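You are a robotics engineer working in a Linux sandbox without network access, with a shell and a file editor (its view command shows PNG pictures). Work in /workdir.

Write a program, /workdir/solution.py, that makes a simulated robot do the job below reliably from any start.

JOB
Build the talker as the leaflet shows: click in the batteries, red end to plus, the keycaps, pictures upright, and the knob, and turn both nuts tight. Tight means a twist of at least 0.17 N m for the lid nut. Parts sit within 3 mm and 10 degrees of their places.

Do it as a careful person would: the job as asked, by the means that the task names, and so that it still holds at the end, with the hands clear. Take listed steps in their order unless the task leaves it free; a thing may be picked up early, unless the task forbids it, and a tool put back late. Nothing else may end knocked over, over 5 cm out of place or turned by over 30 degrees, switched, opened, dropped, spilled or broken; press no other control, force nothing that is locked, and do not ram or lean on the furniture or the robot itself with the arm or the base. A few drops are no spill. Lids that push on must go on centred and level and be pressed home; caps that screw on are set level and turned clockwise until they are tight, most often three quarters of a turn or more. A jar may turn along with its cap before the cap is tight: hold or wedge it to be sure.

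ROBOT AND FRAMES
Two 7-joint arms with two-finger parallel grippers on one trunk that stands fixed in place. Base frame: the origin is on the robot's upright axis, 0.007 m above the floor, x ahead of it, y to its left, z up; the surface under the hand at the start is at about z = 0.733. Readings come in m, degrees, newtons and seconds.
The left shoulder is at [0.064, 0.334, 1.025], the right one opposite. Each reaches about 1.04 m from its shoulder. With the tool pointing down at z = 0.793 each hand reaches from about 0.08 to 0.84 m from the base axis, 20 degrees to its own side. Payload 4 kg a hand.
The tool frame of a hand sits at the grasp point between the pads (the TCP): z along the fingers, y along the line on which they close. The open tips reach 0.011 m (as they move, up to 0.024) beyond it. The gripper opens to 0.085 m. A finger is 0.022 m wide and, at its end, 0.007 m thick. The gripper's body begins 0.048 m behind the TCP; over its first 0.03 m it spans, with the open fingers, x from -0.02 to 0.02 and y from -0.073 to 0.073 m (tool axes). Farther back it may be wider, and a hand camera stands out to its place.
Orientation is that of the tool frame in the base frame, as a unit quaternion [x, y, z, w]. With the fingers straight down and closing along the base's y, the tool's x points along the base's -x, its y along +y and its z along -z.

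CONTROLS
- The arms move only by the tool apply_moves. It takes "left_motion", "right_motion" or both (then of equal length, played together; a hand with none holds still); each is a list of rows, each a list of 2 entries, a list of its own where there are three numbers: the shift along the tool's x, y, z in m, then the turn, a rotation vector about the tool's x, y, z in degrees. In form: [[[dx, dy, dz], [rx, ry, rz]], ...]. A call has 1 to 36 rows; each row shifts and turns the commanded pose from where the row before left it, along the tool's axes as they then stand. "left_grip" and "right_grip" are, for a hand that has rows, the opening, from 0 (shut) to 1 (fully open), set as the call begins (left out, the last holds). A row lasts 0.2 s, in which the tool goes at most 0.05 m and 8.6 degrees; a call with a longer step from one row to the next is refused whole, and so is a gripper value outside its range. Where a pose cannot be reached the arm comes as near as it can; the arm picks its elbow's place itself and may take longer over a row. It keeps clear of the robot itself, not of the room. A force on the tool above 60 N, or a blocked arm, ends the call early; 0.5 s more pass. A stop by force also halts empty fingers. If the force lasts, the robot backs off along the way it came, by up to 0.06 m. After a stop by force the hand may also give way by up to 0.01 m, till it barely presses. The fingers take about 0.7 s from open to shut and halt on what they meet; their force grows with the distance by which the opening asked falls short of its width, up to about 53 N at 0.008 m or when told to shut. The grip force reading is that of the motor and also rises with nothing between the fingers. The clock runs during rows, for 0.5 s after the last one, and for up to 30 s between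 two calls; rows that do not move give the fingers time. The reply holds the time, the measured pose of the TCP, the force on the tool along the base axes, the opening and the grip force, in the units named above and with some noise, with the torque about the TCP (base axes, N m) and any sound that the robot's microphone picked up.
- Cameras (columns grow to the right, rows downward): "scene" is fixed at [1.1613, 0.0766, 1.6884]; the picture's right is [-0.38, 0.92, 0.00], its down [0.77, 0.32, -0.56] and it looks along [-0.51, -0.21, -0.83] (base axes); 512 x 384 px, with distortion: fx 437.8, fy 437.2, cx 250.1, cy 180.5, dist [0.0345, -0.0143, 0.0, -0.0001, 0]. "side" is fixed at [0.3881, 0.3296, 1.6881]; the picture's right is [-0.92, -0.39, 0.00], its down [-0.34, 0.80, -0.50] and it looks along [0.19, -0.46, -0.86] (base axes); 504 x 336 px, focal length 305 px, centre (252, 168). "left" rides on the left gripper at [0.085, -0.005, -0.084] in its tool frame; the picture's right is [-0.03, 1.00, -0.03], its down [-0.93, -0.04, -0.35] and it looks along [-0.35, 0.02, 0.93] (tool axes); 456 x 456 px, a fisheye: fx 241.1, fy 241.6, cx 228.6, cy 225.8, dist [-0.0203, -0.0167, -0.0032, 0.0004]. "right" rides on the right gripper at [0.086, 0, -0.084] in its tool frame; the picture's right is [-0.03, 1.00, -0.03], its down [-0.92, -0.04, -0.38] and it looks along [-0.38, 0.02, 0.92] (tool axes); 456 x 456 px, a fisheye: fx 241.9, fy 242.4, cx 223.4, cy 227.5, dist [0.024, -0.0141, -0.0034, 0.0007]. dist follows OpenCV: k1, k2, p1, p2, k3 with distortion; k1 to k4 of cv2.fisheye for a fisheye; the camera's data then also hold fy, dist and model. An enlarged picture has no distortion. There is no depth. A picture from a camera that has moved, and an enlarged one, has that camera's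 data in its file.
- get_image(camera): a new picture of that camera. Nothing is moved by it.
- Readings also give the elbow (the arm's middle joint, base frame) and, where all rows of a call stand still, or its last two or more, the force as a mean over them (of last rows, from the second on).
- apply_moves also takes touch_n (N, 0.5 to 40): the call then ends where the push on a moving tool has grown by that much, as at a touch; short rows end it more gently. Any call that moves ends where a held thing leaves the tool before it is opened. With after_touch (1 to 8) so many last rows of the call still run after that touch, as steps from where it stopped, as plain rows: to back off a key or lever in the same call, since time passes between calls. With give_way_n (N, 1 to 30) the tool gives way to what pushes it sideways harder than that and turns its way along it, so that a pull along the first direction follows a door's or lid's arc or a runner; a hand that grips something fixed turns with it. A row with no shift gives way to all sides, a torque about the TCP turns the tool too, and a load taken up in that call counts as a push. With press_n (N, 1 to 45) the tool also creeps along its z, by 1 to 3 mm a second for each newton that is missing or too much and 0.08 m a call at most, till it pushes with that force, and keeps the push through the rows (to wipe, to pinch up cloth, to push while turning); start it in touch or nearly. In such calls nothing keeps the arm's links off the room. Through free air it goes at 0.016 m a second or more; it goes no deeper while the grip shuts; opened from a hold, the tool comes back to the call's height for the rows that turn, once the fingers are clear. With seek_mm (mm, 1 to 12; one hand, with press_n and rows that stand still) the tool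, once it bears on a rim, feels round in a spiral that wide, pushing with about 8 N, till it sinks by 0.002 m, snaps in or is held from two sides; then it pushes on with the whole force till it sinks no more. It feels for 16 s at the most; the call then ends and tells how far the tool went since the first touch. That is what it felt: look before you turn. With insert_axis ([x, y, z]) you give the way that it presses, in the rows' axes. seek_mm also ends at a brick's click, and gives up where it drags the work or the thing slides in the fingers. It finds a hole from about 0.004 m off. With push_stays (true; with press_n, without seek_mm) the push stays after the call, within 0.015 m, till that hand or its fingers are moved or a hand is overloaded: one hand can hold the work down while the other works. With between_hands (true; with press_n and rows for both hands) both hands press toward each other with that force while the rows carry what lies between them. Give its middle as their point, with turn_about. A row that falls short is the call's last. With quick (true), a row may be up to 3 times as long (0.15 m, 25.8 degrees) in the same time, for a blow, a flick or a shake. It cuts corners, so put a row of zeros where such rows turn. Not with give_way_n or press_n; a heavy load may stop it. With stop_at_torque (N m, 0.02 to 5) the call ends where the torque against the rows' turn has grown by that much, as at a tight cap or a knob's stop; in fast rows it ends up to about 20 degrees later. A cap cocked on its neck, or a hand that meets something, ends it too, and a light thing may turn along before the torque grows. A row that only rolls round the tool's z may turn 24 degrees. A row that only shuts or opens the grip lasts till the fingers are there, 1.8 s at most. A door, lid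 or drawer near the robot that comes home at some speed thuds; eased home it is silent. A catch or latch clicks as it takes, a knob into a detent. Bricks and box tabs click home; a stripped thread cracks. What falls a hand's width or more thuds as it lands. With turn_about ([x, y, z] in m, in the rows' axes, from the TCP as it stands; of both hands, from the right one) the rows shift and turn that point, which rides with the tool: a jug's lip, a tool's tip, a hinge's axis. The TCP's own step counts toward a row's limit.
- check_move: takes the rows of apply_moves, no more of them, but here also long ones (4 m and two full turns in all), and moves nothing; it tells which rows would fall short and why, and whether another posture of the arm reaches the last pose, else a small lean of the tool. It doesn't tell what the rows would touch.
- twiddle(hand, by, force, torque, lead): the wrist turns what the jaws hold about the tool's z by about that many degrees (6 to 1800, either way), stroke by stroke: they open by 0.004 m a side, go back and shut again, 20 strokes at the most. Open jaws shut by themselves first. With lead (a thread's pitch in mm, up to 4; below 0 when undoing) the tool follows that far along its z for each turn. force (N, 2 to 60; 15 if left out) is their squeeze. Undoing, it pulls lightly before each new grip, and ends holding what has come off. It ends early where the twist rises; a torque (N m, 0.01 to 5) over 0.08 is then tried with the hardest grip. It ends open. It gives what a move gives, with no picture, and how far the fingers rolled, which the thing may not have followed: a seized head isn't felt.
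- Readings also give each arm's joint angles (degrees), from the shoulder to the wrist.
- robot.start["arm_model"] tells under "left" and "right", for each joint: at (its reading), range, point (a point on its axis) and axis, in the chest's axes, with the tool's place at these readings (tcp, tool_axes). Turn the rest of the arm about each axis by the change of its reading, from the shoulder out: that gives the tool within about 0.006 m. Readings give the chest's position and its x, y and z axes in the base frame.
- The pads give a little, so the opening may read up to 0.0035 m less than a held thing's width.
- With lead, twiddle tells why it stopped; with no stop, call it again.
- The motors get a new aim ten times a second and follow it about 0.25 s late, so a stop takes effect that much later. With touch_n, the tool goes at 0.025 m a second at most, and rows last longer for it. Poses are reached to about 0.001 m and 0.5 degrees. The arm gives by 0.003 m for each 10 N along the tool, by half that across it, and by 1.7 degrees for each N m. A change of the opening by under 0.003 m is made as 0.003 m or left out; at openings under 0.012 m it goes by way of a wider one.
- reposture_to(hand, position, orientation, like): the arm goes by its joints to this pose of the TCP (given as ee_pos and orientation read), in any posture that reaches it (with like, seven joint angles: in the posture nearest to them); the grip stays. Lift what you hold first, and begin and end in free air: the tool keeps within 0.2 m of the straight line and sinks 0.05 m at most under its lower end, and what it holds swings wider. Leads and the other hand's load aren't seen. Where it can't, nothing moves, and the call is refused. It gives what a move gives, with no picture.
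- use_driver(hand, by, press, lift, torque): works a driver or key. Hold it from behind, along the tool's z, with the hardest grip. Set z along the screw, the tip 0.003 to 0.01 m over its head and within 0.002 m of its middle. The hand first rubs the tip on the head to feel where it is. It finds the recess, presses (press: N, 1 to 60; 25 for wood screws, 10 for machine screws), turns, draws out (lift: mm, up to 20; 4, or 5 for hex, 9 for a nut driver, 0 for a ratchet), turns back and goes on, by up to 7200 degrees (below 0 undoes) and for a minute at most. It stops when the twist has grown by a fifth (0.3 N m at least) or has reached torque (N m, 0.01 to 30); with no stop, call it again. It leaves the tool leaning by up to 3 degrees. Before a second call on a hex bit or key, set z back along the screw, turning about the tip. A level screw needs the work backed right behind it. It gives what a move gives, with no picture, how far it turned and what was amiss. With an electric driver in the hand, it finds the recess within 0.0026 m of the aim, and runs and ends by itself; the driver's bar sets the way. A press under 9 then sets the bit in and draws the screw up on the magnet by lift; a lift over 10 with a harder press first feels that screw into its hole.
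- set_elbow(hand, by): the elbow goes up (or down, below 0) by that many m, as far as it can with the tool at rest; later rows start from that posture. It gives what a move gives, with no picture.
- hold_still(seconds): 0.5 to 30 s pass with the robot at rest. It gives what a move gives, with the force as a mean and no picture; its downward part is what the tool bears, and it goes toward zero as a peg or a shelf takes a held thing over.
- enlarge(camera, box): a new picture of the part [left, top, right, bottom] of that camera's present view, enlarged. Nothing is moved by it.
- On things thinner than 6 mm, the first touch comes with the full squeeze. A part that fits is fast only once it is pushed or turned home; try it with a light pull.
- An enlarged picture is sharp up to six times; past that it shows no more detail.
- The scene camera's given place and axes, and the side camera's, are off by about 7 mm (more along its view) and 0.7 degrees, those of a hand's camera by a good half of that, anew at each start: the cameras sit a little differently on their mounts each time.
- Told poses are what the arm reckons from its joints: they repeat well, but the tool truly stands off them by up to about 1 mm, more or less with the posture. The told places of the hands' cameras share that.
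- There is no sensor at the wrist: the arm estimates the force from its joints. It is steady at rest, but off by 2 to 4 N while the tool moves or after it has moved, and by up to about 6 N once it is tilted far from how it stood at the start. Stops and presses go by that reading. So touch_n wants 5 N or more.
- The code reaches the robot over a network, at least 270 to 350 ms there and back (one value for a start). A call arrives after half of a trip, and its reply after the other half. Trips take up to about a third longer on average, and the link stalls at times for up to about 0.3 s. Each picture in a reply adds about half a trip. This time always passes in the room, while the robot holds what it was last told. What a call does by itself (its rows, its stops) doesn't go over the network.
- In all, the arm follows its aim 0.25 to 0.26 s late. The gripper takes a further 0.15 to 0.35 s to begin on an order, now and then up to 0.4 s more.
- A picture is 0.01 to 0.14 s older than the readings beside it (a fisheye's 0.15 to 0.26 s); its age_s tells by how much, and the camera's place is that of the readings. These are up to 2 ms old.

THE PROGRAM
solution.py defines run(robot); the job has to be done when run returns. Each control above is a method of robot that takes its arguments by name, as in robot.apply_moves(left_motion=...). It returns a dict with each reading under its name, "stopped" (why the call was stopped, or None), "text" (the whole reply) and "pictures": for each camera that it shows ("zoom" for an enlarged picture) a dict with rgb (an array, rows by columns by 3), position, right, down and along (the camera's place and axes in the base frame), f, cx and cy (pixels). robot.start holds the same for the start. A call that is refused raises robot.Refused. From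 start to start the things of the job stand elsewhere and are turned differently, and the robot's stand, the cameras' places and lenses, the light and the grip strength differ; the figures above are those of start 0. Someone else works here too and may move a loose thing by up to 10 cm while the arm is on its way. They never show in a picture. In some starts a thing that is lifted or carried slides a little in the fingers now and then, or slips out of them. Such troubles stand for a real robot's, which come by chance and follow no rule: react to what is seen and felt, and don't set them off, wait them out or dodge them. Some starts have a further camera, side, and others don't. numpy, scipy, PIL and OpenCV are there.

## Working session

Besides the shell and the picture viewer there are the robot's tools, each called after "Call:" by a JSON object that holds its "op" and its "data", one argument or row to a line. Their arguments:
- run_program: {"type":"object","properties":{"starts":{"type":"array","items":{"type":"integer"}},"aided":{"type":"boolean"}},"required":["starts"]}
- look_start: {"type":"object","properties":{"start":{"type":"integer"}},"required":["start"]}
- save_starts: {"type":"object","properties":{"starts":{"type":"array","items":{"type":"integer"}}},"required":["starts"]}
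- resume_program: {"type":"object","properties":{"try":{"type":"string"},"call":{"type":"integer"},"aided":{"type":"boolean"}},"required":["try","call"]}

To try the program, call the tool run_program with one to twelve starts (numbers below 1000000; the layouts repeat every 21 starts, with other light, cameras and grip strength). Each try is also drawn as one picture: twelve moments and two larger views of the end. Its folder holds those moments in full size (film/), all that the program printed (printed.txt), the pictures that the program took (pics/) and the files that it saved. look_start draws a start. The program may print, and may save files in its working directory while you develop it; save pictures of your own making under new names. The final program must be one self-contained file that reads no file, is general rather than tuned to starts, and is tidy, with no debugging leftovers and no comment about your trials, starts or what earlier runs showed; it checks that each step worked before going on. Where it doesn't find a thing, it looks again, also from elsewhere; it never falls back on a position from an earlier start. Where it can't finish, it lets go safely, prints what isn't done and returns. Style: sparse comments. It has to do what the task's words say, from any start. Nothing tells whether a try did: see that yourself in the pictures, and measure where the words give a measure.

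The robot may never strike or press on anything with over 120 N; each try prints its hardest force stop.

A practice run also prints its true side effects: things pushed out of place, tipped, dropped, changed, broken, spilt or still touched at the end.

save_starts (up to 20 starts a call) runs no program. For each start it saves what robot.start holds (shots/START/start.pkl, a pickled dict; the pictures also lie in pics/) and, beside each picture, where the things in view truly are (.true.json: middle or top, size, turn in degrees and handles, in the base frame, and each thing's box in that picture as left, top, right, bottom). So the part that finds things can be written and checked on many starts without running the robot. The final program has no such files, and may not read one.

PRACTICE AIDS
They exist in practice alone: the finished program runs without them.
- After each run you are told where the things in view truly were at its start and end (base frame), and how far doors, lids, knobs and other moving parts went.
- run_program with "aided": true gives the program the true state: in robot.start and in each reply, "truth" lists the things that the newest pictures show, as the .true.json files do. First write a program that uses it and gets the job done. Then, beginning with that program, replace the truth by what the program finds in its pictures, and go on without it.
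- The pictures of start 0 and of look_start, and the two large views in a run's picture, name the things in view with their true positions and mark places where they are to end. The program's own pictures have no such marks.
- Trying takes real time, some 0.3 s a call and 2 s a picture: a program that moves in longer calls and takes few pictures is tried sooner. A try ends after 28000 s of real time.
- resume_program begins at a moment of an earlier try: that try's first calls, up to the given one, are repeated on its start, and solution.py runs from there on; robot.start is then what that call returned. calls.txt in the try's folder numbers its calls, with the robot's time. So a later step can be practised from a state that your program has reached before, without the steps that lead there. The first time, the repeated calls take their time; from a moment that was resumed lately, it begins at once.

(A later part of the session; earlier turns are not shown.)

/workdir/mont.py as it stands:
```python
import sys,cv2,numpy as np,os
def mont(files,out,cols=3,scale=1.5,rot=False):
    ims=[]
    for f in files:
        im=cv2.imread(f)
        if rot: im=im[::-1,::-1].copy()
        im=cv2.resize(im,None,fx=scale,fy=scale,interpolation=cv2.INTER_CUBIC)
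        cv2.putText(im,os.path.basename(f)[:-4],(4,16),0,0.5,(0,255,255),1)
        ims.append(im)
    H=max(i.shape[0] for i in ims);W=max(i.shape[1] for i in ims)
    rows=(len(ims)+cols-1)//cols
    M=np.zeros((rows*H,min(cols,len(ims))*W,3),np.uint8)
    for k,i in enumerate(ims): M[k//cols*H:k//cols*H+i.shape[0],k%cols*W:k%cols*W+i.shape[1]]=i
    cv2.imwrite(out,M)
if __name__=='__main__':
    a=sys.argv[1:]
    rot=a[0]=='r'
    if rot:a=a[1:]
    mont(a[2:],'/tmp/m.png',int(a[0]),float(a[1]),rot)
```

```bash
cd /workdir; cat src/50_parts.py src/60_bench.py src/70_plan.py
```

```text
# ---------------------------------------------------------------- the parts and how to hold them

TILTS = (0, 8, -8, 15, -15, 22, -22, 29, -29, 36, 43, 50)
SEAT_GAP, PICK_GAP = 2.5, 6.0
STROKE = 50  # the fingers can turn a nut this far without meeting a keycap
BOARD_SEAT, LID_SEAT = flat(0, BOARD_Y, 11.7), flat(z=12.4)

Grasp = namedtuple('Grasp', 'pose width spin tilt')


def grasps(tip, width, spins, spots=((0, 0),)):
    """Tool poses in the part's frame, with the fingers' lowest corners at the height tip."""
    found = []
    for spot, spin, tilt in itertools.product(spots, spins, TILTS):
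        heel = 11 * np.sin(np.radians(tilt))
        pose = flat(*spot, tip, spin) @ tool((heel, 0, abs(heel)), 0, tilt) @ flat(z=-tip_depth(width))
        found.append(Grasp(pose, width, spin, tilt))
    return found


class Part:
    """Its seat is a pose in the case; higher than entry above that it touches nothing."""

    def __init__(self, name, shape, grasps=(), seat=None, entry=0, steepest=0, clicks=False):
        self.name, self.shape, self.grasps = name, shape, grasps
        self.seat, self.entry, self.steepest, self.clicks = seat, entry, steepest, clicks
        self.pose = self.seatable = None

    @property
    def tops(self):
        return moved(self.pose, self.shape.tops)

    def goes_in_with(self, grasp, tops):
        return (abs(grasp.tilt) <= self.steepest and (self.shape is not NUT or grasp.spin % 180 == 0)
                and overlap(self.seat @ grasp.pose, hand_boxes(grasp.width + 2 * SEAT_GAP), tops) < 0)


def empty_case():
    return Part('case', CASE, grasps(7.5, 3.7, (0, 180), list(itertools.product((-50, 0, 50), (-88, 88))))
                + grasps(7.5, 3.7, (90, 270), list(itertools.product((-106, 106), (-55, 22)))))


def parts_in_order():
    sides, around = range(0, 360, 90), range(0, 360, 30)
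    cell = grasps(-4.6, 14.1, (0, 180)) + grasps(-5.4, 49.7, (90, 270))
    handle = grasps(28.5, 14, (0, 180), [(0, 28)]) + grasps(24, 76, (90, 270), [(0, 28)])
    parts = [
        *(Part('battery', CELL, cell, flat(*slot, 17.45), entry=14, steepest=15, clicks=True) for slot in SLOTS),
        Part('speaker', SPEAKER, grasps(10, 38, around), flat(*RING, 5.9), entry=10, steepest=36),
        Part('board', BOARD, grasps(4, 15.6, sides, SWITCHES[1::3]), BOARD_SEAT, entry=11, steepest=29),
        *(Part(f'{name} keycap', KEYCAPS[name], grasps(3.5, 36, sides), BOARD_SEAT @ flat(*switch, 12.3),
               entry=9, steepest=15, clicks=True) for name, switch in zip(KEYS, SWITCHES)),
        Part('lid', LID, handle, LID_SEAT, entry=24, steepest=43),
        *(Part('nut', NUT, grasps(3, 24, around), flat(*stud, 34, STROKE / 2), entry=10) for stud in STUDS),
        Part('knob', KNOB, grasps(4.5, 25.5, around), flat(*SHAFT, 33), entry=13, steepest=22, clicks=True)]
    tops = CASE.tops
    for part in parts:
        part.seatable = np.array([part.goes_in_with(grasp, tops) for grasp in part.grasps])
        tops = np.vstack([tops, moved(part.seat, part.shape.tops)])
    return parts
# ---------------------------------------------------------------- what lies where

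STATIONS = [((510, -300, 1170), (510, 210, 1170)), ((460, -470, 1120), (440, 60, 1120)),
            ((620, -170, 1090), (620, 260, 1090))]


def arch(values):
    """The lowest profile that rises once and falls once, a step ahead of the values."""
    values = ndimage.maximum_filter1d(np.maximum(values, 0.0), 3)
    return np.minimum(np.maximum.accumulate(values), np.maximum.accumulate(values[::-1])[::-1])


class Bench:
    """Keeps track of the things on the table and moves the hands clear of them."""

    def __init__(self, robot):
        self.arms = [Arm(robot, 'right'), Arm(robot, 'left')]
        self.case, self.loose = empty_case(), parts_in_order()
        self.height = 740.0
        self.clutter = np.zeros((0, 3))
        self.ground = self.airspace = self.first_yaw = None

    def obstacles(self, *but):
        return np.vstack([self.clutter] + [part.tops for part in (self.case, *self.loose)
                                           if part.pose is not None and part not in but])

    def travel(self, arm, target, width=None, margin=None):
        for other in self.arms:
            if other is not arm and apart(other.pose, other.parked) > 20:
                self.park(other)
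        if arm.is_twisted() and not arm.load:
            self.park(arm)
        arm.go(*self.route(arm, target, width or 0, margin or (12 if arm.load else 30)), width=width)

    def park(self, arm):
        arm.move(*self.route(arm, arm.parked, 0, 40), rest=0)
        if arm.is_twisted() or abs(arm.joints[2]) > 30:
            arm.reposture(arm.parked)

    def route(self, arm, target, width, margin):
        """A way over low things, drawn toward the shoulder where it meets tall ones."""
        tops = self.obstacles(arm.load and arm.load.part)
        bodies = [(np.eye(4), grown(hand_boxes(max(arm.width, width)), 5))]
        if arm.load:
            bodies.append((arm.held, grown(arm.load.part.shape.solids, (8, 8, 0))))

        def lift(pose):
            return max(overlap(pose @ offset, boxes, tops) for offset, boxes in bodies) + margin

        def pull(pose):
            return next((by for by in range(0, 200, 20) if lift(arm.drawn_in(pose, by)) < 80), 0)

        steps = [arm.pose, *arm.steps(arm.pose, target, 170)]
        pulls = arch([pull(pose) for pose in steps])
        if pulls.any():
            steps = [arm.pose, *map(arm.drawn_in, steps, pulls), target]
        return [*map(raised, steps, arch([min(lift(pose), 80) for pose in steps])), target]

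    def calibrate(self):
        """Looks at the case from several sides to learn how the cameras sit and how high the table is."""
        for arm, station in zip(self.arms, STATIONS[0]):
            arm.reposture(tool(station, 0, 22))
        views = [arm.look(np.array([700, 0.5 * arm.pose[1, 3], self.height]), 400) for arm in self.arms]
        for stations in STATIONS:
            share, self.case.pose = best_of(view.gauge(CASE, view.hunt(CASE, self.height)[1], 24)
                                            for view in views)
            if share > CONFIRMED:
                break
            views = self.scans(stations)
        else:
            raise Trouble('the case is not to be seen')
        self.height = np.mean([self.calibrate_arm(arm) for arm in self.arms[::-1]])

    def calibrate_arm(self, arm):
        for _ in range(3):
            sightings = []
            for turn, tilt, distance in ((0, 15, 380), (60, 42, 300), (75, 8, 280), (-70, 8, 280)):
                middle = self.case.pose[:3, 3]
                pose = arm.viewpoint(middle, distance, arm.heading(middle) + arm.sign * turn, tilt)
                while norm(wrist_of(pose) - arm.shoulder) > 690:
                    pose = arm.drawn_in(pose, 10)
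                self.travel(arm, pose, OPEN)
                view = arm.look(middle, 165)
                share, pose = view.gauge(CASE, view.locate(CASE, self.case.pose, 105, 12)[1],
                                         4 if sightings else 24)
                if share > CONFIRMED:
                    sightings.append((view, pose))
                    self.case.pose = levelled(pose, pose[2, 3])
            if len(sightings) == 4:
                mount_error, pose, discord = fit_mount(sightings, CASE)
                if discord < 2:
                    arm.mount_error, self.case.pose = mount_error, pose
                    return pose[2, 3]
        raise Trouble(f'the {arm.side} camera gives no steady view of the case')

    def scans(self, stations):
        views = []
        for arm, station in zip(self.arms, stations):
            self.travel(arm, tool(station, 0, 22), 0)
            views.append(arm.scan())
        return views

    def survey(self):
        missing = [self.case, *self.loose]
        for stations in STATIONS:
            views = self.scans(stations)
            missing = self.identify(missing, views)
            if not missing:
                break
        else:
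            raise Trouble('not to be seen: ' + ', '.join(part.name for part in missing))
        if self.ground is None:
            outline = np.vstack([moved(part.pose, part.shape.footprint) for part in (self.case, *self.loose)])
            self.ground, self.first_yaw = Area(outline), yaw_of(self.case.pose)
            self.airspace = Area(np.vstack([outline, *(arm.shoulder for arm in self.arms)]))
        self.map_clutter(views)

    def identify(self, wanted, views):
        """Finds parts, first where they lay, then anywhere; gives those that are still missing."""
        def screen(part):
            for view in views:
                view.screens.append((part.pose, grown([part.shape.bounds], 4)))

        def spotted(part, find):
            fits = []
            for view in views:
                share, pose = find(view)
                if share > FOUND:
                    fits.append((share - apart(pose, view.pose) / 1500, pose))
                    if fits[-1][0] > 0.6:
                        break
            if fits:
                part.pose = levelled(best_of(fits)[1], self.height + part.shape.rest)
                screen(part)
            return bool(fits)

        for part in (self.case, *self.loose):
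            if part not in wanted:
                screen(part)
        wanted = [part for part in sorted(wanted, key=lambda part: not part.shape.big)
                  if part.pose is None or not spotted(part, lambda view: view.locate(part.shape, part.pose, 8, 8))]
        return [part for part in wanted
                if not spotted(part, lambda view: view.hunt(part.shape, self.height + part.shape.rest))]

    def map_clutter(self, views):
        """Takes sharp edges that belong to no part for other things, and long ones at the back for tall."""
        x, y = np.mgrid[340:1100:2, -850:850:2]
        places = np.dstack([x, y, np.full(x.shape, self.height)])
        edges, blank = np.zeros((2, *x.shape), bool)
        for view in views:
            patch, clear = view.flatten(places, view.image)
            sharp = norm(cv2.GaussianBlur(patch, (0, 0), 0.7) - cv2.GaussianBlur(patch, (0, 0), 1.6), axis=2) > 5
            edges |= clear & sharp
            blank |= ndimage.binary_erosion(clear & ~sharp, iterations=2)
        for part in (self.case, *self.loose):
            outline = Area(moved(part.pose, part.shape.footprint), 26 if part.shape.big else 10)
            edges[edges] = outline.depth(places[edges]) < 0
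        labels, _ = ndimage.label(ndimage.binary_dilation(edges, iterations=2))
        lengths = np.array([0] + [2 * norm(labels[box].shape) for box in ndimage.find_objects(labels)])
        length = lengths[labels] * edges
        behind = np.maximum.accumulate((length > 320) & ~blank & (x > 780)).cumsum(0)
        heights = ndimage.maximum_filter(np.where(behind, 25 + 4.5 * behind, 12 * (length > 45)), 3)
        tops = (places + heights[..., None] * UP)[::3, ::3][heights[::3, ::3] > 0]
        self.clutter = tops[self.ground.depth(tops) > -150]

    def sight(self, arm, part):
        """Takes a close look at a part on the table."""
        pose = arm.find(part, part.pose, LYING)
        yaw = yaw_of(part.pose if part.shape.round else pose)
        part.pose = flat(*pose[:2, 3], self.height + part.shape.rest, yaw)
        return pose
# ---------------------------------------------------------------- choosing hands, grasps and places
# Holds are tables of costs, with a row for each arm and a column for each grasp of a part.

EASY, DETOUR, AWKWARD = 90, 150, 200


def kept(part, holds):
    """The cheapest of the holds that each hold can turn into without letting go."""
    if not part.shape.round:
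        return holds
    by_spin = holds.reshape(*holds.shape[:-1], -1, len(TILTS))
    return np.tile(by_spin.min(-2), by_spin.shape[-2])


def least(holds):
    return holds.min((-2, -1))


class Planner(Bench):
    def efforts(self, part, poses):
        hands = raised(poses[..., None, :, :] @ np.array([grasp.pose for grasp in part.grasps]), 35)
        strains = [arm.strain(hands.reshape(-1, 4, 4), self.airspace).reshape(hands.shape[:-2])
                   + 3 * (240 - norm(hands[..., :2, 3] - other.parked[:2, 3], axis=-1)).clip(0)
                   for arm, other in itertools.permutations(self.arms)]
        return np.stack(strains, -2) + [abs(grasp.tilt) + 40 * (grasp.width > 45) for grasp in part.grasps]

    def holds(self, part, pose, *ignored, allowed=True):
        costs = np.where(allowed, self.efforts(part, pose), np.inf)
        tops = self.obstacles(part, *ignored)
        tops = tops[norm(tops[:, :2] - pose[:2, 3], axis=1) < part.shape.radius + 180]
        for index in np.flatnonzero(costs.min(0) < np.inf):
            grasp = part.grasps[index]
            boxes = hand_boxes(grasp.width + 2 * PICK_GAP) + finger_boxes(grasp.width)
            depth = overlap(pose @ grasp.pose, grown(boxes, (2, 2, 0)), tops)
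            if part is self.case:
                depth = max(depth, overlap(grasp.pose, hand_boxes(grasp.width + 2 * PICK_GAP), part.shape.tops))
            if depth > 0:
                costs[:, index] += AWKWARD + 10 * depth
        return costs

    def seat_holds(self, part, case_pose):
        return self.holds(part, case_pose @ part.seat, self.case, allowed=part.seatable)

    def choose(self, part, starts, ends):
        """The arm that is to move the part, and its grasps at the start and at the end."""
        side, first = np.unravel_index((starts + kept(part, ends)).argmin(), starts.shape)
        arm, grasp = self.arms[side], part.grasps[first]
        last = (kept(part, self.only(arm, part, grasp)) + ends)[side].argmin()
        return arm, grasp, part.grasps[last]

    def only(self, arm, part, grasp):
        return np.where(np.outer([other is arm for other in self.arms],
                                 [other is grasp for other in part.grasps]), 0, np.inf)

    def free_places(self, part, lane):
        shape = part.shape
        crowd = KDTree(self.obstacles(part)[:, :2])
        cover = lattice(*shape.bounds * (1, 1, 0), 20) * (0.8 if shape.round else 1)
        spots = lattice((380, -800, 0), (900, 800, 0), 20)
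        spots = spots[self.ground.depth(spots) > shape.size[1] / 2 - 40]
        for turn in [0] if shape.round else range(0, 360, 30):
            pose = flat(0, 0, self.height + shape.rest, yaw_of(self.case.pose) + turn)
            points = spots[:, None] + moved(pose, cover)
            room = crowd.query(points[..., :2], distance_upper_bound=40)[0].min(1)
            if lane:
                room = np.minimum(room, 8 - lane.depth(points).max(1))
            free = (room > (15 if shape.big else 26)) & (self.ground.depth(points).min(1) > -40)
            yield from (frame(spot) @ pose for spot in spots[free])

    def stopover(self, part, picks, case_pose, lane=None):
        """Where to set a part down so that it is then easy to take to its seat, and the holds there."""
        picks, seats = kept(part, picks), kept(part, self.seat_holds(part, case_pose))

        def cost(holds, places):
            way = sum(norm(places[..., :2, 3] - end[:2, 3], axis=-1) for end in (part.pose, case_pose))
            onward = np.minimum(least(holds + seats), 2 * (AWKWARD + least(holds)))
            return least(picks + holds) + onward + way / 10

        places = np.array(list(self.free_places(part, lane)))
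        hopes = [hope for first in range(0, len(places), 400) for batch in [places[first:first + 400]]
                 for hope in cost(self.efforts(part, batch), batch)]
        best, lowest = None, np.inf
        for index in np.argsort(hopes)[:80]:
            if hopes[index] + 20 < lowest:
                holds = self.holds(part, places[index])
                if cost(holds, places[index]) < lowest:
                    best, lowest = (places[index], holds), cost(holds, places[index])
        if best is None:
            raise Trouble(f'there is no room to set the {part.name} down')
        return best

    def lanes(self):
        """Places that the case can slide to, each with its lane and the parts that lie in that."""
        start = self.case.pose
        for x, y, turn in itertools.product(range(-220, 61, 20), range(-210, 211, 30), range(-24, 25, 12)):
            place = flat(start[0, 3] + x, start[1, 3] + y, self.height, self.first_yaw + turn)
            if self.ground.depth(moved(place, CASE.footprint)).min() > -40:
                lane = Area(np.vstack([moved(start, 0.98 * CASE.footprint), moved(place, 1.1 * CASE.footprint)]))
                if (lane.depth(self.clutter) < 0).all():
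                    yield place, lane, [part for part in self.loose if lane.depth(part.tops).max() > 0]

    def best_lane(self, part):
        """The slide that brings the part's seat within reach and leaves the least work for later."""
        lanes = list(self.lanes())
        places = np.array([place for place, _, _ in lanes]).reshape(-1, 4, 4)
        costs = np.array([norm(six_of(inv(self.case.pose) @ place) * (1, 1, 0, 0, 0, 4)) / 150
                          + sum(5 if other.shape.big else 1.5 for other in blockers)
                          for place, _, blockers in lanes])
        for other in self.loose:
            picks = self.holds(other, other.pose)
            seats = np.where(other.seatable, self.efforts(other, places @ other.seat), np.inf)
            indirect = least(kept(other, picks) + seats) >= least(picks) + least(seats) + DETOUR
            costs += np.where(least(seats) < EASY, indirect + least(seats) / 400, np.inf if other is part else 1.7)
        grips = self.holds(self.case, self.case.pose)
        for index in np.argsort(costs)[:np.count_nonzero(costs < np.inf)]:
            place, _, blockers = lanes[index]
            if least(grips + self.holds(self.case, place, *blockers)) < least(grips) + DETOUR:
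                return lanes[index]
        raise Trouble(f'the place of the {part.name} cannot be brought within reach')
```

```bash
cd /workdir; cat src/80_job.py; cat dev/dbg.py dev/wrap.py dev/skip.py dev/lg.sh dev/sm.sh
```

```text
# ---------------------------------------------------------------- the job

HOVER = 45
CLICK_FORCE = 42
TIGHT = 0.45  # N m; well above the twist asked for, as the reading is rough

Load = namedtuple('Load', 'part grasp')


class Builder(Planner):
    def take(self, arm, part, grasp):
        self.travel(arm, raised(part.pose @ grasp.pose, HOVER), grasp.width + 2 * PICK_GAP)
        self.sight(arm, part)
        hand = part.pose @ grasp.pose
        if arm.lower(raised(hand, HOVER - 8), hand) > 3:
            raise Trouble(f'the fingers met something above the {part.name}')
        arm.grip(0)
        if not max(grasp.width - 4, 1) < arm.width < grasp.width + 3:
            raise Trouble(f'the fingers missed the {part.name}')
        arm.load, arm.held = Load(part, grasp), inv(arm.pose) @ part.pose

    def lift(self, arm, part, grasp):
        self.take(arm, part, grasp)
        arm.go(raised(arm.pose, 20), rest=0)

    def aim(self, arm, goal):
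        """The tool pose that brings the held part to the goal."""
        shape, pose = arm.load.part.shape, arm.pose @ arm.held
        if shape.round:
            goal = flat(*goal[:3, 3], yaw_of(pose))
        if tilt_of(pose) < (1 if shape.big else 5):
            pose = levelled(pose, pose[2, 3])
        return goal @ inv(pose) @ arm.pose

    def set_down(self, arm, place, grasp, margin=None):
        part = arm.load.part
        self.travel(arm, raised(place @ grasp.pose, 25), margin=margin)
        with contextlib.suppress(Trouble):
            arm.find_load()
        hand = self.aim(arm, place)
        if arm.lower(raised(hand, 18), raised(hand, -0.5)) > 7:
            self.clutter = np.vstack([self.clutter, moved(place, part.shape.tops)])
            raise Trouble(f'something lies where the {part.name} was to be set down')
        part.pose = place
        arm.let_go(PICK_GAP)

    def shift(self, part, case_pose, lane=None):
        picks = self.holds(part, part.pose)
        place, holds = self.stopover(part, picks, case_pose, lane)
        arm, first, last = self.choose(part, picks, holds)
        self.lift(arm, part, first)
        self.set_down(arm, place, last)

    def slide_case(self, part):
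        case = self.case
        place, lane, blockers = self.best_lane(part)
        for other in blockers:
            self.shift(other, place, lane)
        arm, grasp, _ = self.choose(case, self.holds(case, case.pose), self.holds(case, place))
        self.take(arm, case, grasp)
        arm.load = None
        arm.move(place @ inv(arm.held), speed=50, touch_n=15)
        case.pose = levelled(arm.pose @ arm.held, self.height)
        arm.let_go(PICK_GAP)
        self.sight(arm, case)

    def seat(self, arm, grasp):
        part = arm.load.part
        for _ in range(3):
            self.travel(arm, raised(self.case.pose @ part.seat @ grasp.pose, part.entry + 22))
            arm.find_load()
            if part.shape is not LID:
                self.sight(arm, self.case)
            hand = self.aim(arm, self.case.pose @ part.seat)
            arm.clicked = False
            arm.lower(raised(hand, part.entry + 18), raised(hand, -2))
            if part.shape is not CELL and arm.pose[2, 3] > hand[2, 3] + 4:
                arm.seek()
            if arm.pose[2, 3] < hand[2, 3] + (8 if part.shape is CELL else 4):
                if part.clicks:
                    arm.press(CLICK_FORCE)
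                return
            arm.rise(25)
        raise Trouble(f'the {part.name} does not go into its place')

    def push_home(self, arm, part):
        top = moved(self.case.pose @ part.seat, (0, 0, part.shape.bounds[1, 2]))
        hand = frame(top, arm.pose[:3, :3]) @ flat(z=-tip_depth(0))
        arm.grip(0)
        arm.lower(raised(hand, 15), hand)
        arm.press(CLICK_FORCE)
        arm.rise()

    def tighten(self, arm, part, grasp):
        """Runs the nut down; for the last bit a push holds the talker still on the table."""
        arm.load, firm = None, 0
        for _ in range(50):
            before = self.case.pose
            stopped = arm.twiddle(STROKE)
            with contextlib.suppress(Trouble):
                self.sight(arm, self.case)
            firm = firm + 1 if stopped or yaw_of(inv(self.case.pose) @ before) > 6 else 0
            if abs(six_of(inv(before) @ self.case.pose)).max() < 2:
                self.case.pose = before
            start = raised(self.case.pose @ part.seat @ grasp.pose, -1.5)
            arm.go(start, width=32, rest=0)
            if firm:
                arm.grip(0)
                if arm.width < 18:
                    break
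                arm.play([STILL] * 3 + [[[0, 0, 0], [0, 0, 2.5]]] * 14,
                         press_n=min(0.45 * arm.squeeze, 15), stop_at_torque=TIGHT)
                arm.let_go(4)
                if firm == 2:
                    return
                self.sight(arm, self.case)
                start = raised(self.case.pose @ part.seat @ grasp.pose, -1.5)
                arm.lower(raised(start, 25), start)
        raise Trouble('a nut does not get tight')

    def inspect(self, arm, part):
        arm.grip(OPEN)
        whole = Part('talker', self.case.shape.joined(part.shape, part.seat))
        case = arm.find(whole, self.case.pose, LYING)
        self.case.pose = levelled(case, self.height)
        pose = inv(case) @ arm.find(part, case @ part.seat, LOOSE if part.shape.big else SEATED)
        off = six_of(inv(part.seat) @ pose)
        if (max(norm(off[:3]), case[2, 3] - self.height) > 2.8
                or norm(off[3:5 if part.shape.round else 6]) > (1.5 if part.shape.big else 7)):
            raise Trouble(f'the {part.name} does not sit right')
        self.count_in(part, levelled(pose, part.seat[2, 3]) if part.shape.big else part.seat)

    def count_in(self, part, pose):
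        """From here on the part is a piece of the case."""
        self.loose.remove(part)
        self.case.shape = self.case.shape.joined(part.shape, pose)
        if part.shape is BOARD:
            for other in self.loose[:len(KEYS)]:
                other.seat = pose @ inv(BOARD_SEAT) @ other.seat
        if part.shape is LID:
            self.case.grasps = [grasp._replace(pose=pose @ grasp.pose) for grasp in part.grasps]

    def advance(self, part):
        """Does the next thing that it takes to get the part into its place."""
        picks, seats = self.holds(part, part.pose), self.seat_holds(part, self.case.pose)
        if least(seats) > DETOUR:
            self.slide_case(part)
        elif least(picks + kept(part, seats)) >= least(picks) + least(seats) + DETOUR:
            self.shift(part, self.case.pose)
        else:
            arm, first, last = self.choose(part, picks, seats)
            if part.shape is LID:  # once in the hand, it hides the case
                self.travel(arm, raised(self.case.pose @ part.seat @ last.pose, HOVER), OPEN)
                self.sight(arm, self.case)
            self.lift(arm, part, first)
            self.seat(arm, last)
            if part.shape is NUT:
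                self.tighten(arm, part, last)
            else:
                arm.let_go(SEAT_GAP)
            if part.clicks and not arm.clicked:
                self.push_home(arm, part)
            self.inspect(arm, part)

    def share_out(self):
        """Of two like parts, gives each seat the one that is easier to bring there."""
        twins = self.loose[:2]
        if len(twins) == 2 and twins[0].shape is twins[1].shape:
            picks = [self.holds(part, part.pose) for part in twins]
            seats = [kept(part, self.seat_holds(part, self.case.pose)) for part in twins]
            costs = least(np.array(picks)[:, None] + seats).clip(0, 2 * AWKWARD)
            if costs[::-1].trace() < costs.trace():
                twins[0].pose, twins[1].pose = twins[1].pose, twins[0].pose

    def clear_hands(self):
        for arm in self.arms:
            if arm.load:
                arm.grip(0)
            if arm.load and arm.width > 5:
                part, grasp = arm.load
                arm.rise(25)
                picks = self.only(arm, part, grasp)
                place, holds = self.stopover(part, picks, self.case.pose)
                self.set_down(arm, place, self.choose(part, picks, holds)[2], margin=30)
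            elif arm.pose[2, 3] < self.height + 130:
                arm.let_go(SEAT_GAP)
            arm.load = None

    def build(self, refused):
        self.calibrate()
        self.survey()
        while self.loose:
            part, unsure = self.loose[0], False
            for _ in range(12):
                try:
                    if unsure:
                        self.clear_hands()
                        self.survey()
                        unsure = False
                    self.share_out()
                    self.advance(part)
                except (Trouble, refused) as trouble:
                    print(f'Trying again: {trouble}')
                    unsure = True
                if part not in self.loose:
                    break
            else:
                raise Trouble(f'the {part.name} could not be fitted')


def run(robot):
    builder = Builder(robot)
    try:
        builder.build(robot.Refused)
        print('The talker is built.')
    except (Trouble, robot.Refused) as trouble:
        print(f'Giving up: {trouble}. Not fitted:', ', '.join(part.name for part in builder.loose))
        with contextlib.suppress(Trouble, robot.Refused):
            builder.clear_hands()
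    for arm in builder.arms:
        builder.park(arm)
# ---- dev only
import pickle,time,re,builtins
np.set_printoptions(suppress=True,precision=2,linewidth=200)
def ps(T): return f"[{T[0,3]:.2f} {T[1,3]:.2f} {T[2,3]:.2f} yaw {yaw_of(T):.2f} tilt {min(tilt_of(T),180-tilt_of(T)):.2f}]"
def log(*a):
    with open('log.txt','a') as f: builtins.print(*a,file=f)
def shape_name(sh):
    for k,v in {**globals(),**KEYCAPS}.items():
        if v is sh: return k
    return 'other'
_T0=time.time();_N=[0];_Z=[0];_CALL=[0]
def overlay(v,shape,T,txt):
    im=v.rgb.copy()
    e=shape.seen_from(moved(inv(T),v.eye));P=moved(T,e[:,:3]);P=P[v.shows(P)]
    for u in v.project(P): cv2.circle(im,(int(u[0]*16),int(u[1]*16)),12,(255,0,255),-1,cv2.LINE_AA,4)
    cv2.putText(im,txt,(4,16),0,.5,(255,255,0),1)
    return im
_locate=View.locate
def locate(self,shape,guess,reach,swing,slack=LYING):
    q,T=_locate(self,shape,guess,reach,swing,slack)
    if _QUIET[0] or self.size[0]>1000: return q,T
    _LG[0]=guess;_N[0]+=1;n=shape_name(shape)
    log(f'   fit{_N[0]} {n} q={q:.2f}',ps(T),'d',six_of(inv(guess)@T))
    cv2.imwrite(f'fit{_N[0]:03d}_{n}.jpg',overlay(self,shape,T,f'{_N[0]} {n} {q:.2f}')[...,::-1],[1,92])
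    with open('fits.pkl','ab') as f: pickle.dump(dict(n=_N[0],shape=n,call=self.call,fix=inv(self.told)@self.pose,screens=self.screens,guess=guess,reach=reach,swing=swing,slack=slack,q=q,T=T),f)
    return q,T
View.locate=locate
_QUIET=[0];_hunt=View.hunt
def hunt(self,shape,*a):
    _QUIET[0]=1;q,T=_hunt(self,shape,*a);_QUIET[0]=0
    log(f'   hunt {shape_name(shape)} q={q:.2f}',ps(T));return q,T
View.hunt=hunt
_gauge=View.gauge
def gauge(self,shape,*a):
    _QUIET[0]=1;q,T=_gauge(self,shape,*a);_QUIET[0]=0
    log(f'   gauge q={q:.2f}',ps(T),'d',six_of(inv(_LG[0])@T))
    if self.size[0]<1000: cv2.imwrite(f'fit{_N[0]:03d}_g.jpg',overlay(self,shape,T,f'{_N[0]} g {q:.2f}')[...,::-1],[1,92])
    return q,T
_LG=[np.eye(4)]
View.gauge=gauge
_vinit=View.__init__
def vinit(self,picture,*a,**k):
    _vinit(self,picture,*a,**k);self.call=picture.get('call')
View.__init__=vinit
TRUTH={}
class Spy:
    def __init__(s,robot):
        s._r=robot;s.start=robot.start;s.Refused=robot.Refused;s.note(robot.start)
    def note(s,o):
        if o.get('truth'):
            for n in {t['name'] for t in o['truth']}: TRUTH[n]=[t for t in o['truth'] if t['name']==n]
    def __getattr__(s,name):
        def f(**k):
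            _CALL[0]+=1
            o=getattr(s._r,name)(**k);s.note(o)
            if name=='enlarge': o['pictures']['zoom']['call']=_Z[0];_Z[0]+=1
            h=k.get('hand') or ('left' if 'left_motion' in k else 'right')
            if h+'_ee_pos' in o:
                T=frame(np.array(o[h+'_ee_pos'])*1e3,Rotation.from_quat(o[h+'_orientation']).as_matrix())
                opt={a:(len(b) if 'motion' in a else b if isinstance(b,bool) else np.round(b,3).tolist()) for a,b in k.items() if a not in('hand','like','position','orientation')}
                ex={a:b for a,b in o.items() if not a.startswith(('left_','right_','chest','left joints','right joints')) and a not in('text','time_s','truth','pictures') and b}
                log(_CALL[0],o['time_s'],f'({time.time()-_T0:.0f})',name[:5],h[0],*[f'{a.split("_")[-1] if a.startswith(h) else a}={b}' for a,b in opt.items()],ps(T),'F',o[h+'_ft_force'],'M',o[h+'_wrist_torque'],'w',round(o[h+'_width']*1e3,1),o[h+'_finger_force'],'j3,7',o[h+'_joint angles'][2],o[h+'_joint angles'][6],*np.round(o[h+'_elbow'][:2],3),ex or '',[l for l in o['text'].split('\n') if ':' not in l and l.strip()] or '')
            return o
        return f
def true_pose(t,z): return flat(t['centre'][0]*1e3,t['centre'][1]*1e3,z,t['yaw'])

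_scan=Arm.scan;_S=[0]
def scan(self):
    v=_scan(self);_S[0]+=1
    cv2.imwrite(f'scan{_S[0]}.png',v.rgb[...,::-1])
    pickle.dump(dict(side=self.side,told=v.told,fix=self.mount_error,f=v.focal,c=v.centre+.5,screens=v.screens),open(f'scan{_S[0]}.pkl','wb'))
    log('scan',_S[0],f'({time.time()-_T0:.0f})')
    return v
Arm.scan=scan
# ---- dev only: run with logging
import builtins,traceback
def print(*a):
    builtins.print(*a);log('PRINT',*a)
    _TR.append(a)
    if len(_TR)>=MAXTR: raise RuntimeError('dev abort')
_TR=[];MAXTR=4
for _n in ('take','set_down','slide_case','seat','push_home','tighten','inspect','clear_hands','survey','calibrate','right','shift'):
    if hasattr(Builder,_n):
        def _w(f,n=_n):
            def g(self,*a,**k):
                log('##',n,*[x.name if isinstance(x,Part) else x.side if isinstance(x,Arm) else f'spin{x.spin} tilt{x.tilt} w{x.width}' if isinstance(x,Grasp) else '' for x in a],f'call {_CALL[0]}')
                return f(self,*a,**k)
            return g
        setattr(Builder,_n,_w(getattr(Builder,_n)))
_advance=Builder.advance
def _adv(self,part):
    st={k:v for k,v in self.__dict__.items() if k!='arms'}
    def pk(p): return dict(pose=p.pose,seat=p.seat,name=p.name)
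    st=dict(height=self.height,clutter=self.clutter,ground=self.ground.sides,airspace=self.airspace.sides,first_yaw=self.first_yaw,
            case=self.case.pose,loose=[pk(p) for p in self.loose],fitted=list(_FITTED),mounts=[a.mount_error for a in self.arms])
    pickle.dump(st,open(f'state_{_CALL[0]:04d}.pkl','wb'))
    log(f'#### advance {part.name} call {_CALL[0]}')
    return _advance(self,part)
Builder.advance=_adv
_FITTED=[];_joined=Shape.joined
def _j(self,other,pose):
    _FITTED.append(pose);return _joined(self,other,pose)
Shape.joined=_j
_run=run
def run(robot):
    try: _run(Spy(robot))
    except Exception: builtins.print(traceback.format_exc()[-600:] if len(_TR)<MAXTR else "dev abort")
# ---- dev only: no nut run-down
def _tg(self,arm,part,grasp):
    arm.load=None;arm.twiddle(STROKE)
    with contextlib.suppress(Trouble): self.sight(arm,self.case)
    arm.rise()
Builder.tighten=_tg
_insp=Builder.inspect
Builder.inspect=lambda self,arm,part:self.count_in(part,part.seat) if part.shape is NUT else _insp(self,arm,part)
#!/bin/bash
sed -e 's/ j3,7 [-0-9. ]*/ /' -e 's/apply \([rl]\) /\1 /' -e 's/motion=//' -e 's/insert_axis=[^]]*]//' -e 's/ ([0-9]*)//' -e 's/ M \[[^]]*\]//' -e 's/\([0-9]\.[0-9]\)[0-9] /\1 /g' -e 's/\([0-9]\.[0-9]\)[0-9]\]/\1]/g' -e 's/ yaw / y/' -e 's/ tilt / t/' -e 's/,//g' -e 's/  */ /g' /workdir/runs/$1_start$2/log.txt
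#!/bin/bash
# summary of odd things in runs
for d in /workdir/runs/$1_start${2:-*}; do echo "== $(basename $d)"; python3 - <<PY
import re,glob
ctx=''
for l in open('$d/log.txt'):
    l=l.strip()
    if l.startswith('## '): ctx=l[3:]
    m=re.search(r'q=([\d.]+)',l);o=None
    if l.startswith('PRINT'): o=l[:170]
    elif l.startswith(('## slide','## push','## right','## retr')): o=' '
    elif 'seek' in l: o='seek '+l[l.find('{'):][:150]
    elif 'repos' in l and 'calib' not in ctx: o=l[:40]
    elif "'heard'" in l and 'snap' not in l: o=l[l.find("'heard"):][:50]
    elif m and not l.startswith('hunt') and 'calib' not in ctx:
        d=[float(x) for x in l[l.rfind('[')+1:-1].split()]
        if float(m[1])<.55 or (l.startswith('gauge') and max(map(abs,d))>2.6) or (not ctx.startswith('take') and max(map(abs,d[:3]))>3.5): o=re.sub(' +',' ',l[:l.find('[')]+l[l.rfind('d ['):])
    if o: print(' ',ctx,'|',o)
PY
done
```

```bash
cd /workdir; bash dev/lg.sh 031 6 | awk '/advance board/{p=1} p' | head -90 | cut -c1-210; ls runs/031_start6 | head -150 | tr '\n' ' '
```

```text
#### advance board call 110
## take right board spin90 tilt0 w15.6 call 110
111 252.1 r 15 grip=0.325 [659.6 -444.5 811.5 y-0.4 t0.3] F [2.8 0.7 -0.4] w 27.5 0.1 
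 fit26 BOARD q=0.8 [634.8 -444.1 737.0 y-90.4 t0.0] d [-0.3 0.5 -0.5 -0. -0. -0.0]
113 255.5 r touch_n=8 2 [660.3 -444.5 765.5 y-0.4 t0.3] F [1.0 -0.3 1.1] w 27.5 0.1 
114 257.0 r 1 grip=0.0 [660.2 -444.5 765.8 y-0.4 t0.3] F [1.3 -0.9 0.5] w 16.0 25.4 
115 258.0 r 1 [659.8 -444.0 785.0 y-0.4 t0.3] F [0.3 -1.0 -3.1] w 16.0 25.9 
## seat right spin90 tilt0 w15.6 call 115
116 261.6 r 13 [673.3 -132.9 811.0 y-3.7 t0.1] F [-0.1 -0.6 0.0] w 16.0 25.8 
 fit27 BOARD q=0.8 [648.2 -131.6 781.9 y-94.0 t0.2] d [ 0.5 0.1 -0.6 0.0 0.1 -0.3 ]
 gauge q=0.8 [648.2 -131.6 781.9 y-94.0 t0.3] d [ 0.5 0.1 -0.7 0.0 0.1 -0.2]
 fit28 other q=0.8 [678.8 -133.9 737.2 y-93.7 t0.0] d [ 0.5 -0.0 -0.3 0. -0. 0.0]
119 265.8 r touch_n=8 2 [674.3 -133.1 778.0 y-3.7 t0.1] F [0.8 -1.0 3.4] w 16.0 25.5 
120 267.6 r 1 grip=0.247 [673.9 -133.2 776.7 y-3.4 t0.1] F [2.3 -0.3 -0.9] w 21.1 0.0 
121 268.9 r 2 [674.8 -133.1 822.6 y-3.4 t0.1] F [0.7 1.0 -0.2] w 21.1 0.0 
## inspect right board call 121
122 270.8 r 1 grip=1.0 [673.8 -133.6 821.7 y-3.4 t0.0] F [2.1 0.8 -0.3] w 85.1 0.1 
 fit29 other q=0.8 [678.6 -133.7 737.4 y-93.7 t0.0] d [-0.2 -0.3 -0.1 -0. 0. 0. ]
 fit30 BOARD q=0.8 [648.3 -131.8 749.1 y-93.6 t0.1] d [ 0.1 -0.3 0.0 -0.1 -0.0 0.1]
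#### advance more keycap call 124
## take right more keycap spin0 tilt8 w36 call 124
125 275.9 r 10 grip=0.565 [781.3 -306.7 810.0 y-1.8 t8.0] F [-0.6 -0.4 -0.5] w 48.3 0.0 
 fit31 more q=0.8 [782.9 -305.8 737.2 y-1.8 t0.0] d [-0.1 0.8 -0.3 -0. -0. 0.0]
127 279.3 r touch_n=8 2 [781.2 -305.5 764.2 y-1.8 t7.9] F [2.6 0.0 1.3] w 48.3 0.1 
128 281.3 r 1 grip=0.0 [781.2 -305.4 764.8 y-1.8 t8.0] F [2.7 0.1 1.4] w 36.0 26.0 
129 282.5 r 1 [781.5 -305.6 785.2 y-1.9 t8.0] F [1.7 0.9 -0.1] w 36.0 25.7 
## seat right spin0 tilt8 w36 call 129
130 286.2 r 14 [676.5 -78.0 820.4 y-93.7 t7.9] F [1.5 0.1 -0.9] w 36.0 25.8 
 fit32 more q=0.8 [676.6 -80.0 792.7 y-93.5 t0.5] d [ 0.3 0.5 -0.3 0.1 -0.5 0.1]
 gauge q=0.8 [676.8 -79.5 792.0 y-93.8 t0.9] d [-0.2 0.7 -1.0 0.7 0.0 -0.1]
 fit33 other q=0.8 [678.6 -133.6 737.5 y-93.7 t0.0] d [-0.0 0.0 0.0 -0. -0.0 0.0]
133 290.7 r touch_n=8 2 [676.6 -77.6 789.2 y-93.5 t8.1] F [1.7 0.3 2.9] w 36.0 25.8 {'heard': 'snap'} 
134 292.8 r press_n=42 6 [676.3 -78.1 787.3 y-93.5 t7.1] F [0.1 -1.2 38.6] w 36.0 25.7 
135 295.2 r 1 grip=0.482 [676.1 -78.3 787.1 y-93.3 t6.9] F [2.3 -1.4 0.7] w 41.3 0.2 
136 296.5 r 2 [670.5 -80.3 801.8 y-93.2 t7.7] F [3.7 2.1 0.3] w 41.9 1.1 
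137 297.8 r 2 [675.9 -78.6 831.7 y-93.3 t7.0] F [0.3 0.3 0.6] w 41.3 0.0 
## inspect right more keycap call 137
138 299.8 r 1 grip=1.0 [675.6 -78.6 831.2 y-93.3 t7.0] F [0.3 0.8 -0.2] w 85.1 0.0 
 fit34 other q=0.8 [678.0 -133.8 737.4 y-93.7 t0.0] d [ 0.2 -0.6 -0.0 -0. -0.0 0.0]
 fit35 more q=0.8 [676.7 -79.6 761.4 y-93.9 t0.0] d [-0.0 0.6 0. -0. 0. -0.3]
#### advance drink keycap call 140
## take right drink keycap spin180 tilt0 w36 call 140
141 306.1 r 19 grip=0.565 [499.6 -574.4 809.5 y-42.0 t0.3] F [2.2 0.3 -0.6] w 48.3 0.0 
 fit36 drink q=0.9 [502.3 -574.7 737.3 y137.9 t0.0] d [-0.7 -0.0 -0.2 0. -0. -0.2]
143 309.5 r touch_n=8 2 [500.5 -574.3 764.4 y-42.2 t0.3] F [1.6 0.4 1.2] w 48.3 0.0 
144 311.6 r 1 grip=0.0 [500.4 -574.4 764.8 y-42.2 t0.3] F [1.6 0.4 1.1] w 36.0 26.3 
145 312.7 r 1 [499.4 -573.7 784.7 y-42.0 t0.4] F [2.2 0.2 -2.1] w 36.0 25.6 
## seat right spin180 tilt0 w36 call 145
146 317.5 r 19 [672.3 -133.4 819.0 y86.2 t0.1] F [1.2 0.7 -1.0] w 36.0 25.3 
 fit37 drink q=0.9 [672.1 -132.4 791.4 y-93.9 t0.2] d [ 0.7 0.9 -0.2 0.0 -0.1 -0.3]
 gauge q=0.9 [672.1 -133.0 790.9 y-93.9 t0.6] d [ 1.4 0.9 -0.8 -0.1 -0.6 -0.3]
 fit38 other q=0.8 [678.3 -133.8 737.4 y-93.7 t0.0] d [-0.0 0.3 -0.0 -0. -0. -0.0]
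149 322.4 r touch_n=8 2 [673.4 -134.4 788.6 y86.7 t0.1] F [1.0 -1.6 1.8] w 36.0 25.7 {'stopped': "stopped in row 2 (right hand): the force on the tool changed by as much as was asked; the commanded pose now lie
150 324.5 r press_n=42 6 [672.9 -134.5 786.2 y86.6 t1.1] F [-3.1 -0.3 37.2] w 36.0 25.6 
151 327.1 r 1 grip=0.482 [673.5 -135.2 786.4 y86.6 t0.7] F [0.5 1.3 -0.4] w 41.3 0.2 
152 328.4 r 2 [666.9 -137.2 801.1 y86.5 t0.2] F [4.0 0.8 -2.0] w 41.6 0.9 
153 329.8 r 2 [673.3 -134.6 831.5 y86.6 t0.7] F [1.9 0.3 -1.3] w 41.3 0.1 
## inspect right drink keycap call 153
154 331.6 r 1 grip=1.0 [673.3 -134.8 831.6 y86.6 t0.5] F [1.8 0.3 -1.3] w 85.1 0.1 
 fit39 other q=0.6 [678.2 -133.8 737.5 y-93.7 t0.0] d [ 0.0 -0.1 0.0 -0. -0. 0.0]
 fit40 drink q=0.4 [669.9 -137.8 761.5 y-95.4 t0.0] d [ 4.5 -2.6 0. -0. 0. -1.8]
PRINT Trying again: the drink keycap is not where it was expected
## clear_hands call 156
157 334.3 r 1 grip=1.0 [673.3 -134.8 831.6 y86.6 t0.5] F [1.9 0.4 -1.4] w 85.1 0.1 
158 336.3 r 2 [672.9 -134.3 876.0 y86.6 t0.5] F [-0.2 -0.2 0.1] w 85.1 0.1 
## survey call 158
159 341.1 r 15 grip=0.0 [510.5 -300.1 1169.8 y0.1 t21.9] F [3.3 0.7 -2.1] w 0.0 21.6 
scan 3
173 352.4 r 11 [341.2 -270.0 961.4 y-0.0 t0.3] F [0.4 0.1 -1.4] w 0.0 21.2 
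174 355.1 repos r [340.0 -269.8 959.7 y0.0 t0.2] F [1.1 -1.7 -1.3] w 0.0 20.7 
175 358.5 l 12 grip=0.0 [510.5 209.6 1169.0 y-0.0 t21.6] F [2.2 0.1 -0.3] w 0.0 20.9 
scan 4
 hunt drink q=0.3 [988.1 -58.2 737.6 y70.2 t0.0]
 hunt drink q=0.2 [505.1 -244.4 737.4 y-58.7 t0.0]
189 373.2 l 11 [339.9 270.1 959.4 y-0.0 t0.4] F [0.0 0.7 0.4] w 0.0 21.0 
190 376.4 r 12 grip=0.0 [460.7 -470.2 1119.5 y0.1 t21.5] F [0.5 1.5 -1.1] w 0.0 21.3 
scan 5
204 387.0 r 11 [339.4 -269.9 960.0 y-0.1 t0.1] F [2.4 -1.8 0.0] w 0.0 20.8 
205 390.3 l 12 grip=0.0 [440.7 59.9 1119.4 y-0.0 t21.7] F [0.5 -0.8 0.5] w 0.0 20.7 
scan 6
 hunt drink q=0.2 [503.2 -261.5 737.5 y-147.8 t0.0]
 hunt drink q=0.2 [881.7 -330.2 737.5 y-117.1 t0.0]
219 403.5 l 11 [340.2 270.6 959.6 y0.1 t0.1] F [1.0 -0.6 0.7] w 0.0 21.5 
220 407.0 r 13 grip=0.0 [621.3 -169.8 1089.7 y-0.2 t21.9] F [-0.5 1.6 -1.5] w 0.0 21.2 
scan 7
234 417.5 r 12 [339.7 -270.6 960.2 y-0.2 t0.2] F [1.6 0.2 -0.1] w 0.0 20.6 
235 421.0 l 13 grip=0.0 [620.2 259.5 1090.1 y-0.0 t22.0] F [2.2 0.4 0.4] w 0.0 21.3 
scan 8
 hunt drink q=0.3 [988.4 -54.6 737.5 y148.5 t0.0]
 hunt drink q=0.2 [963.8 -49.1 737.5 y-29.0 t0.0]
calls.txt film film.png fit000_g.jpg fit001_CASE.jpg fit001_g.jpg fit002_CASE.jpg fit002_g.jpg fit003_CASE.jpg fit003_g.jpg fit004_CASE.jpg fit004_g.jpg fit005_CASE.jpg fit005_g.jpg fit006_CASE.jpg fit006_g.jpg fit007_CASE.jpg fit007_g.jpg fit008_CASE.jpg fit008_g.jpg fit009_CELL.jpg fit010_CELL.jpg fit010_g.jpg fit011_CELL.jpg fit012_CELL.jpg fit012_g.jpg fit013_CASE.jpg fit014_other.jpg fit015_CELL.jpg fit016_CELL.jpg fit017_CELL.jpg fit017_g.jpg fit018_other.jpg fit019_other.jpg fit020_CELL.jpg fit021_SPEAKER.jpg fit022_SPEAKER.jpg fit022_g.jpg fit023_other.jpg fit024_other.jpg fit025_SPEAKER.jpg fit026_BOARD.jpg fit027_BOARD.jpg fit027_g.jpg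 fit028_other.jpg fit029_other.jpg fit030_BOARD.jpg fit031_more.jpg fit032_g.jpg fit032_more.jpg fit033_other.jpg fit034_other.jpg fit035_more.jpg fit036_drink.jpg fit037_drink.jpg fit037_g.jpg fit038_other.jpg fit039_other.jpg fit040_drink.jpg fits.pkl log.txt pics printed.txt scan1.pkl scan1.png scan10.pkl scan10.png scan11.pkl scan11.png scan12.pkl scan12.png scan13.pkl scan13.png scan14.pkl scan14.png scan15.pkl scan15.png scan16.pkl scan16.png scan17.pkl scan17.png scan18.pkl scan18.png scan19.pkl scan19.png scan2.pkl scan2.png scan20.pkl scan20.png scan3.pkl scan3.png scan4.pkl scan4.png scan5.pkl scan5.png scan6.pkl scan6.png scan7.pkl scan7.png scan8.pkl scan8.png scan9.pkl scan9.png solution.py state_0053.pkl state_0063.pkl state_0080.pkl state_0096.pkl state_0110.pkl state_0124.pkl state_0140.pkl 
```

```bash
cd /workdir; R=runs/031_start6; python3 mont.py 3 1 $R/fit030_BOARD.jpg $R/fit034_other.jpg $R/fit038_other.jpg $R/fit037_g.jpg $R/fit039_other.jpg $R/fit040_drink.jpg
```

```text
(no output)
```

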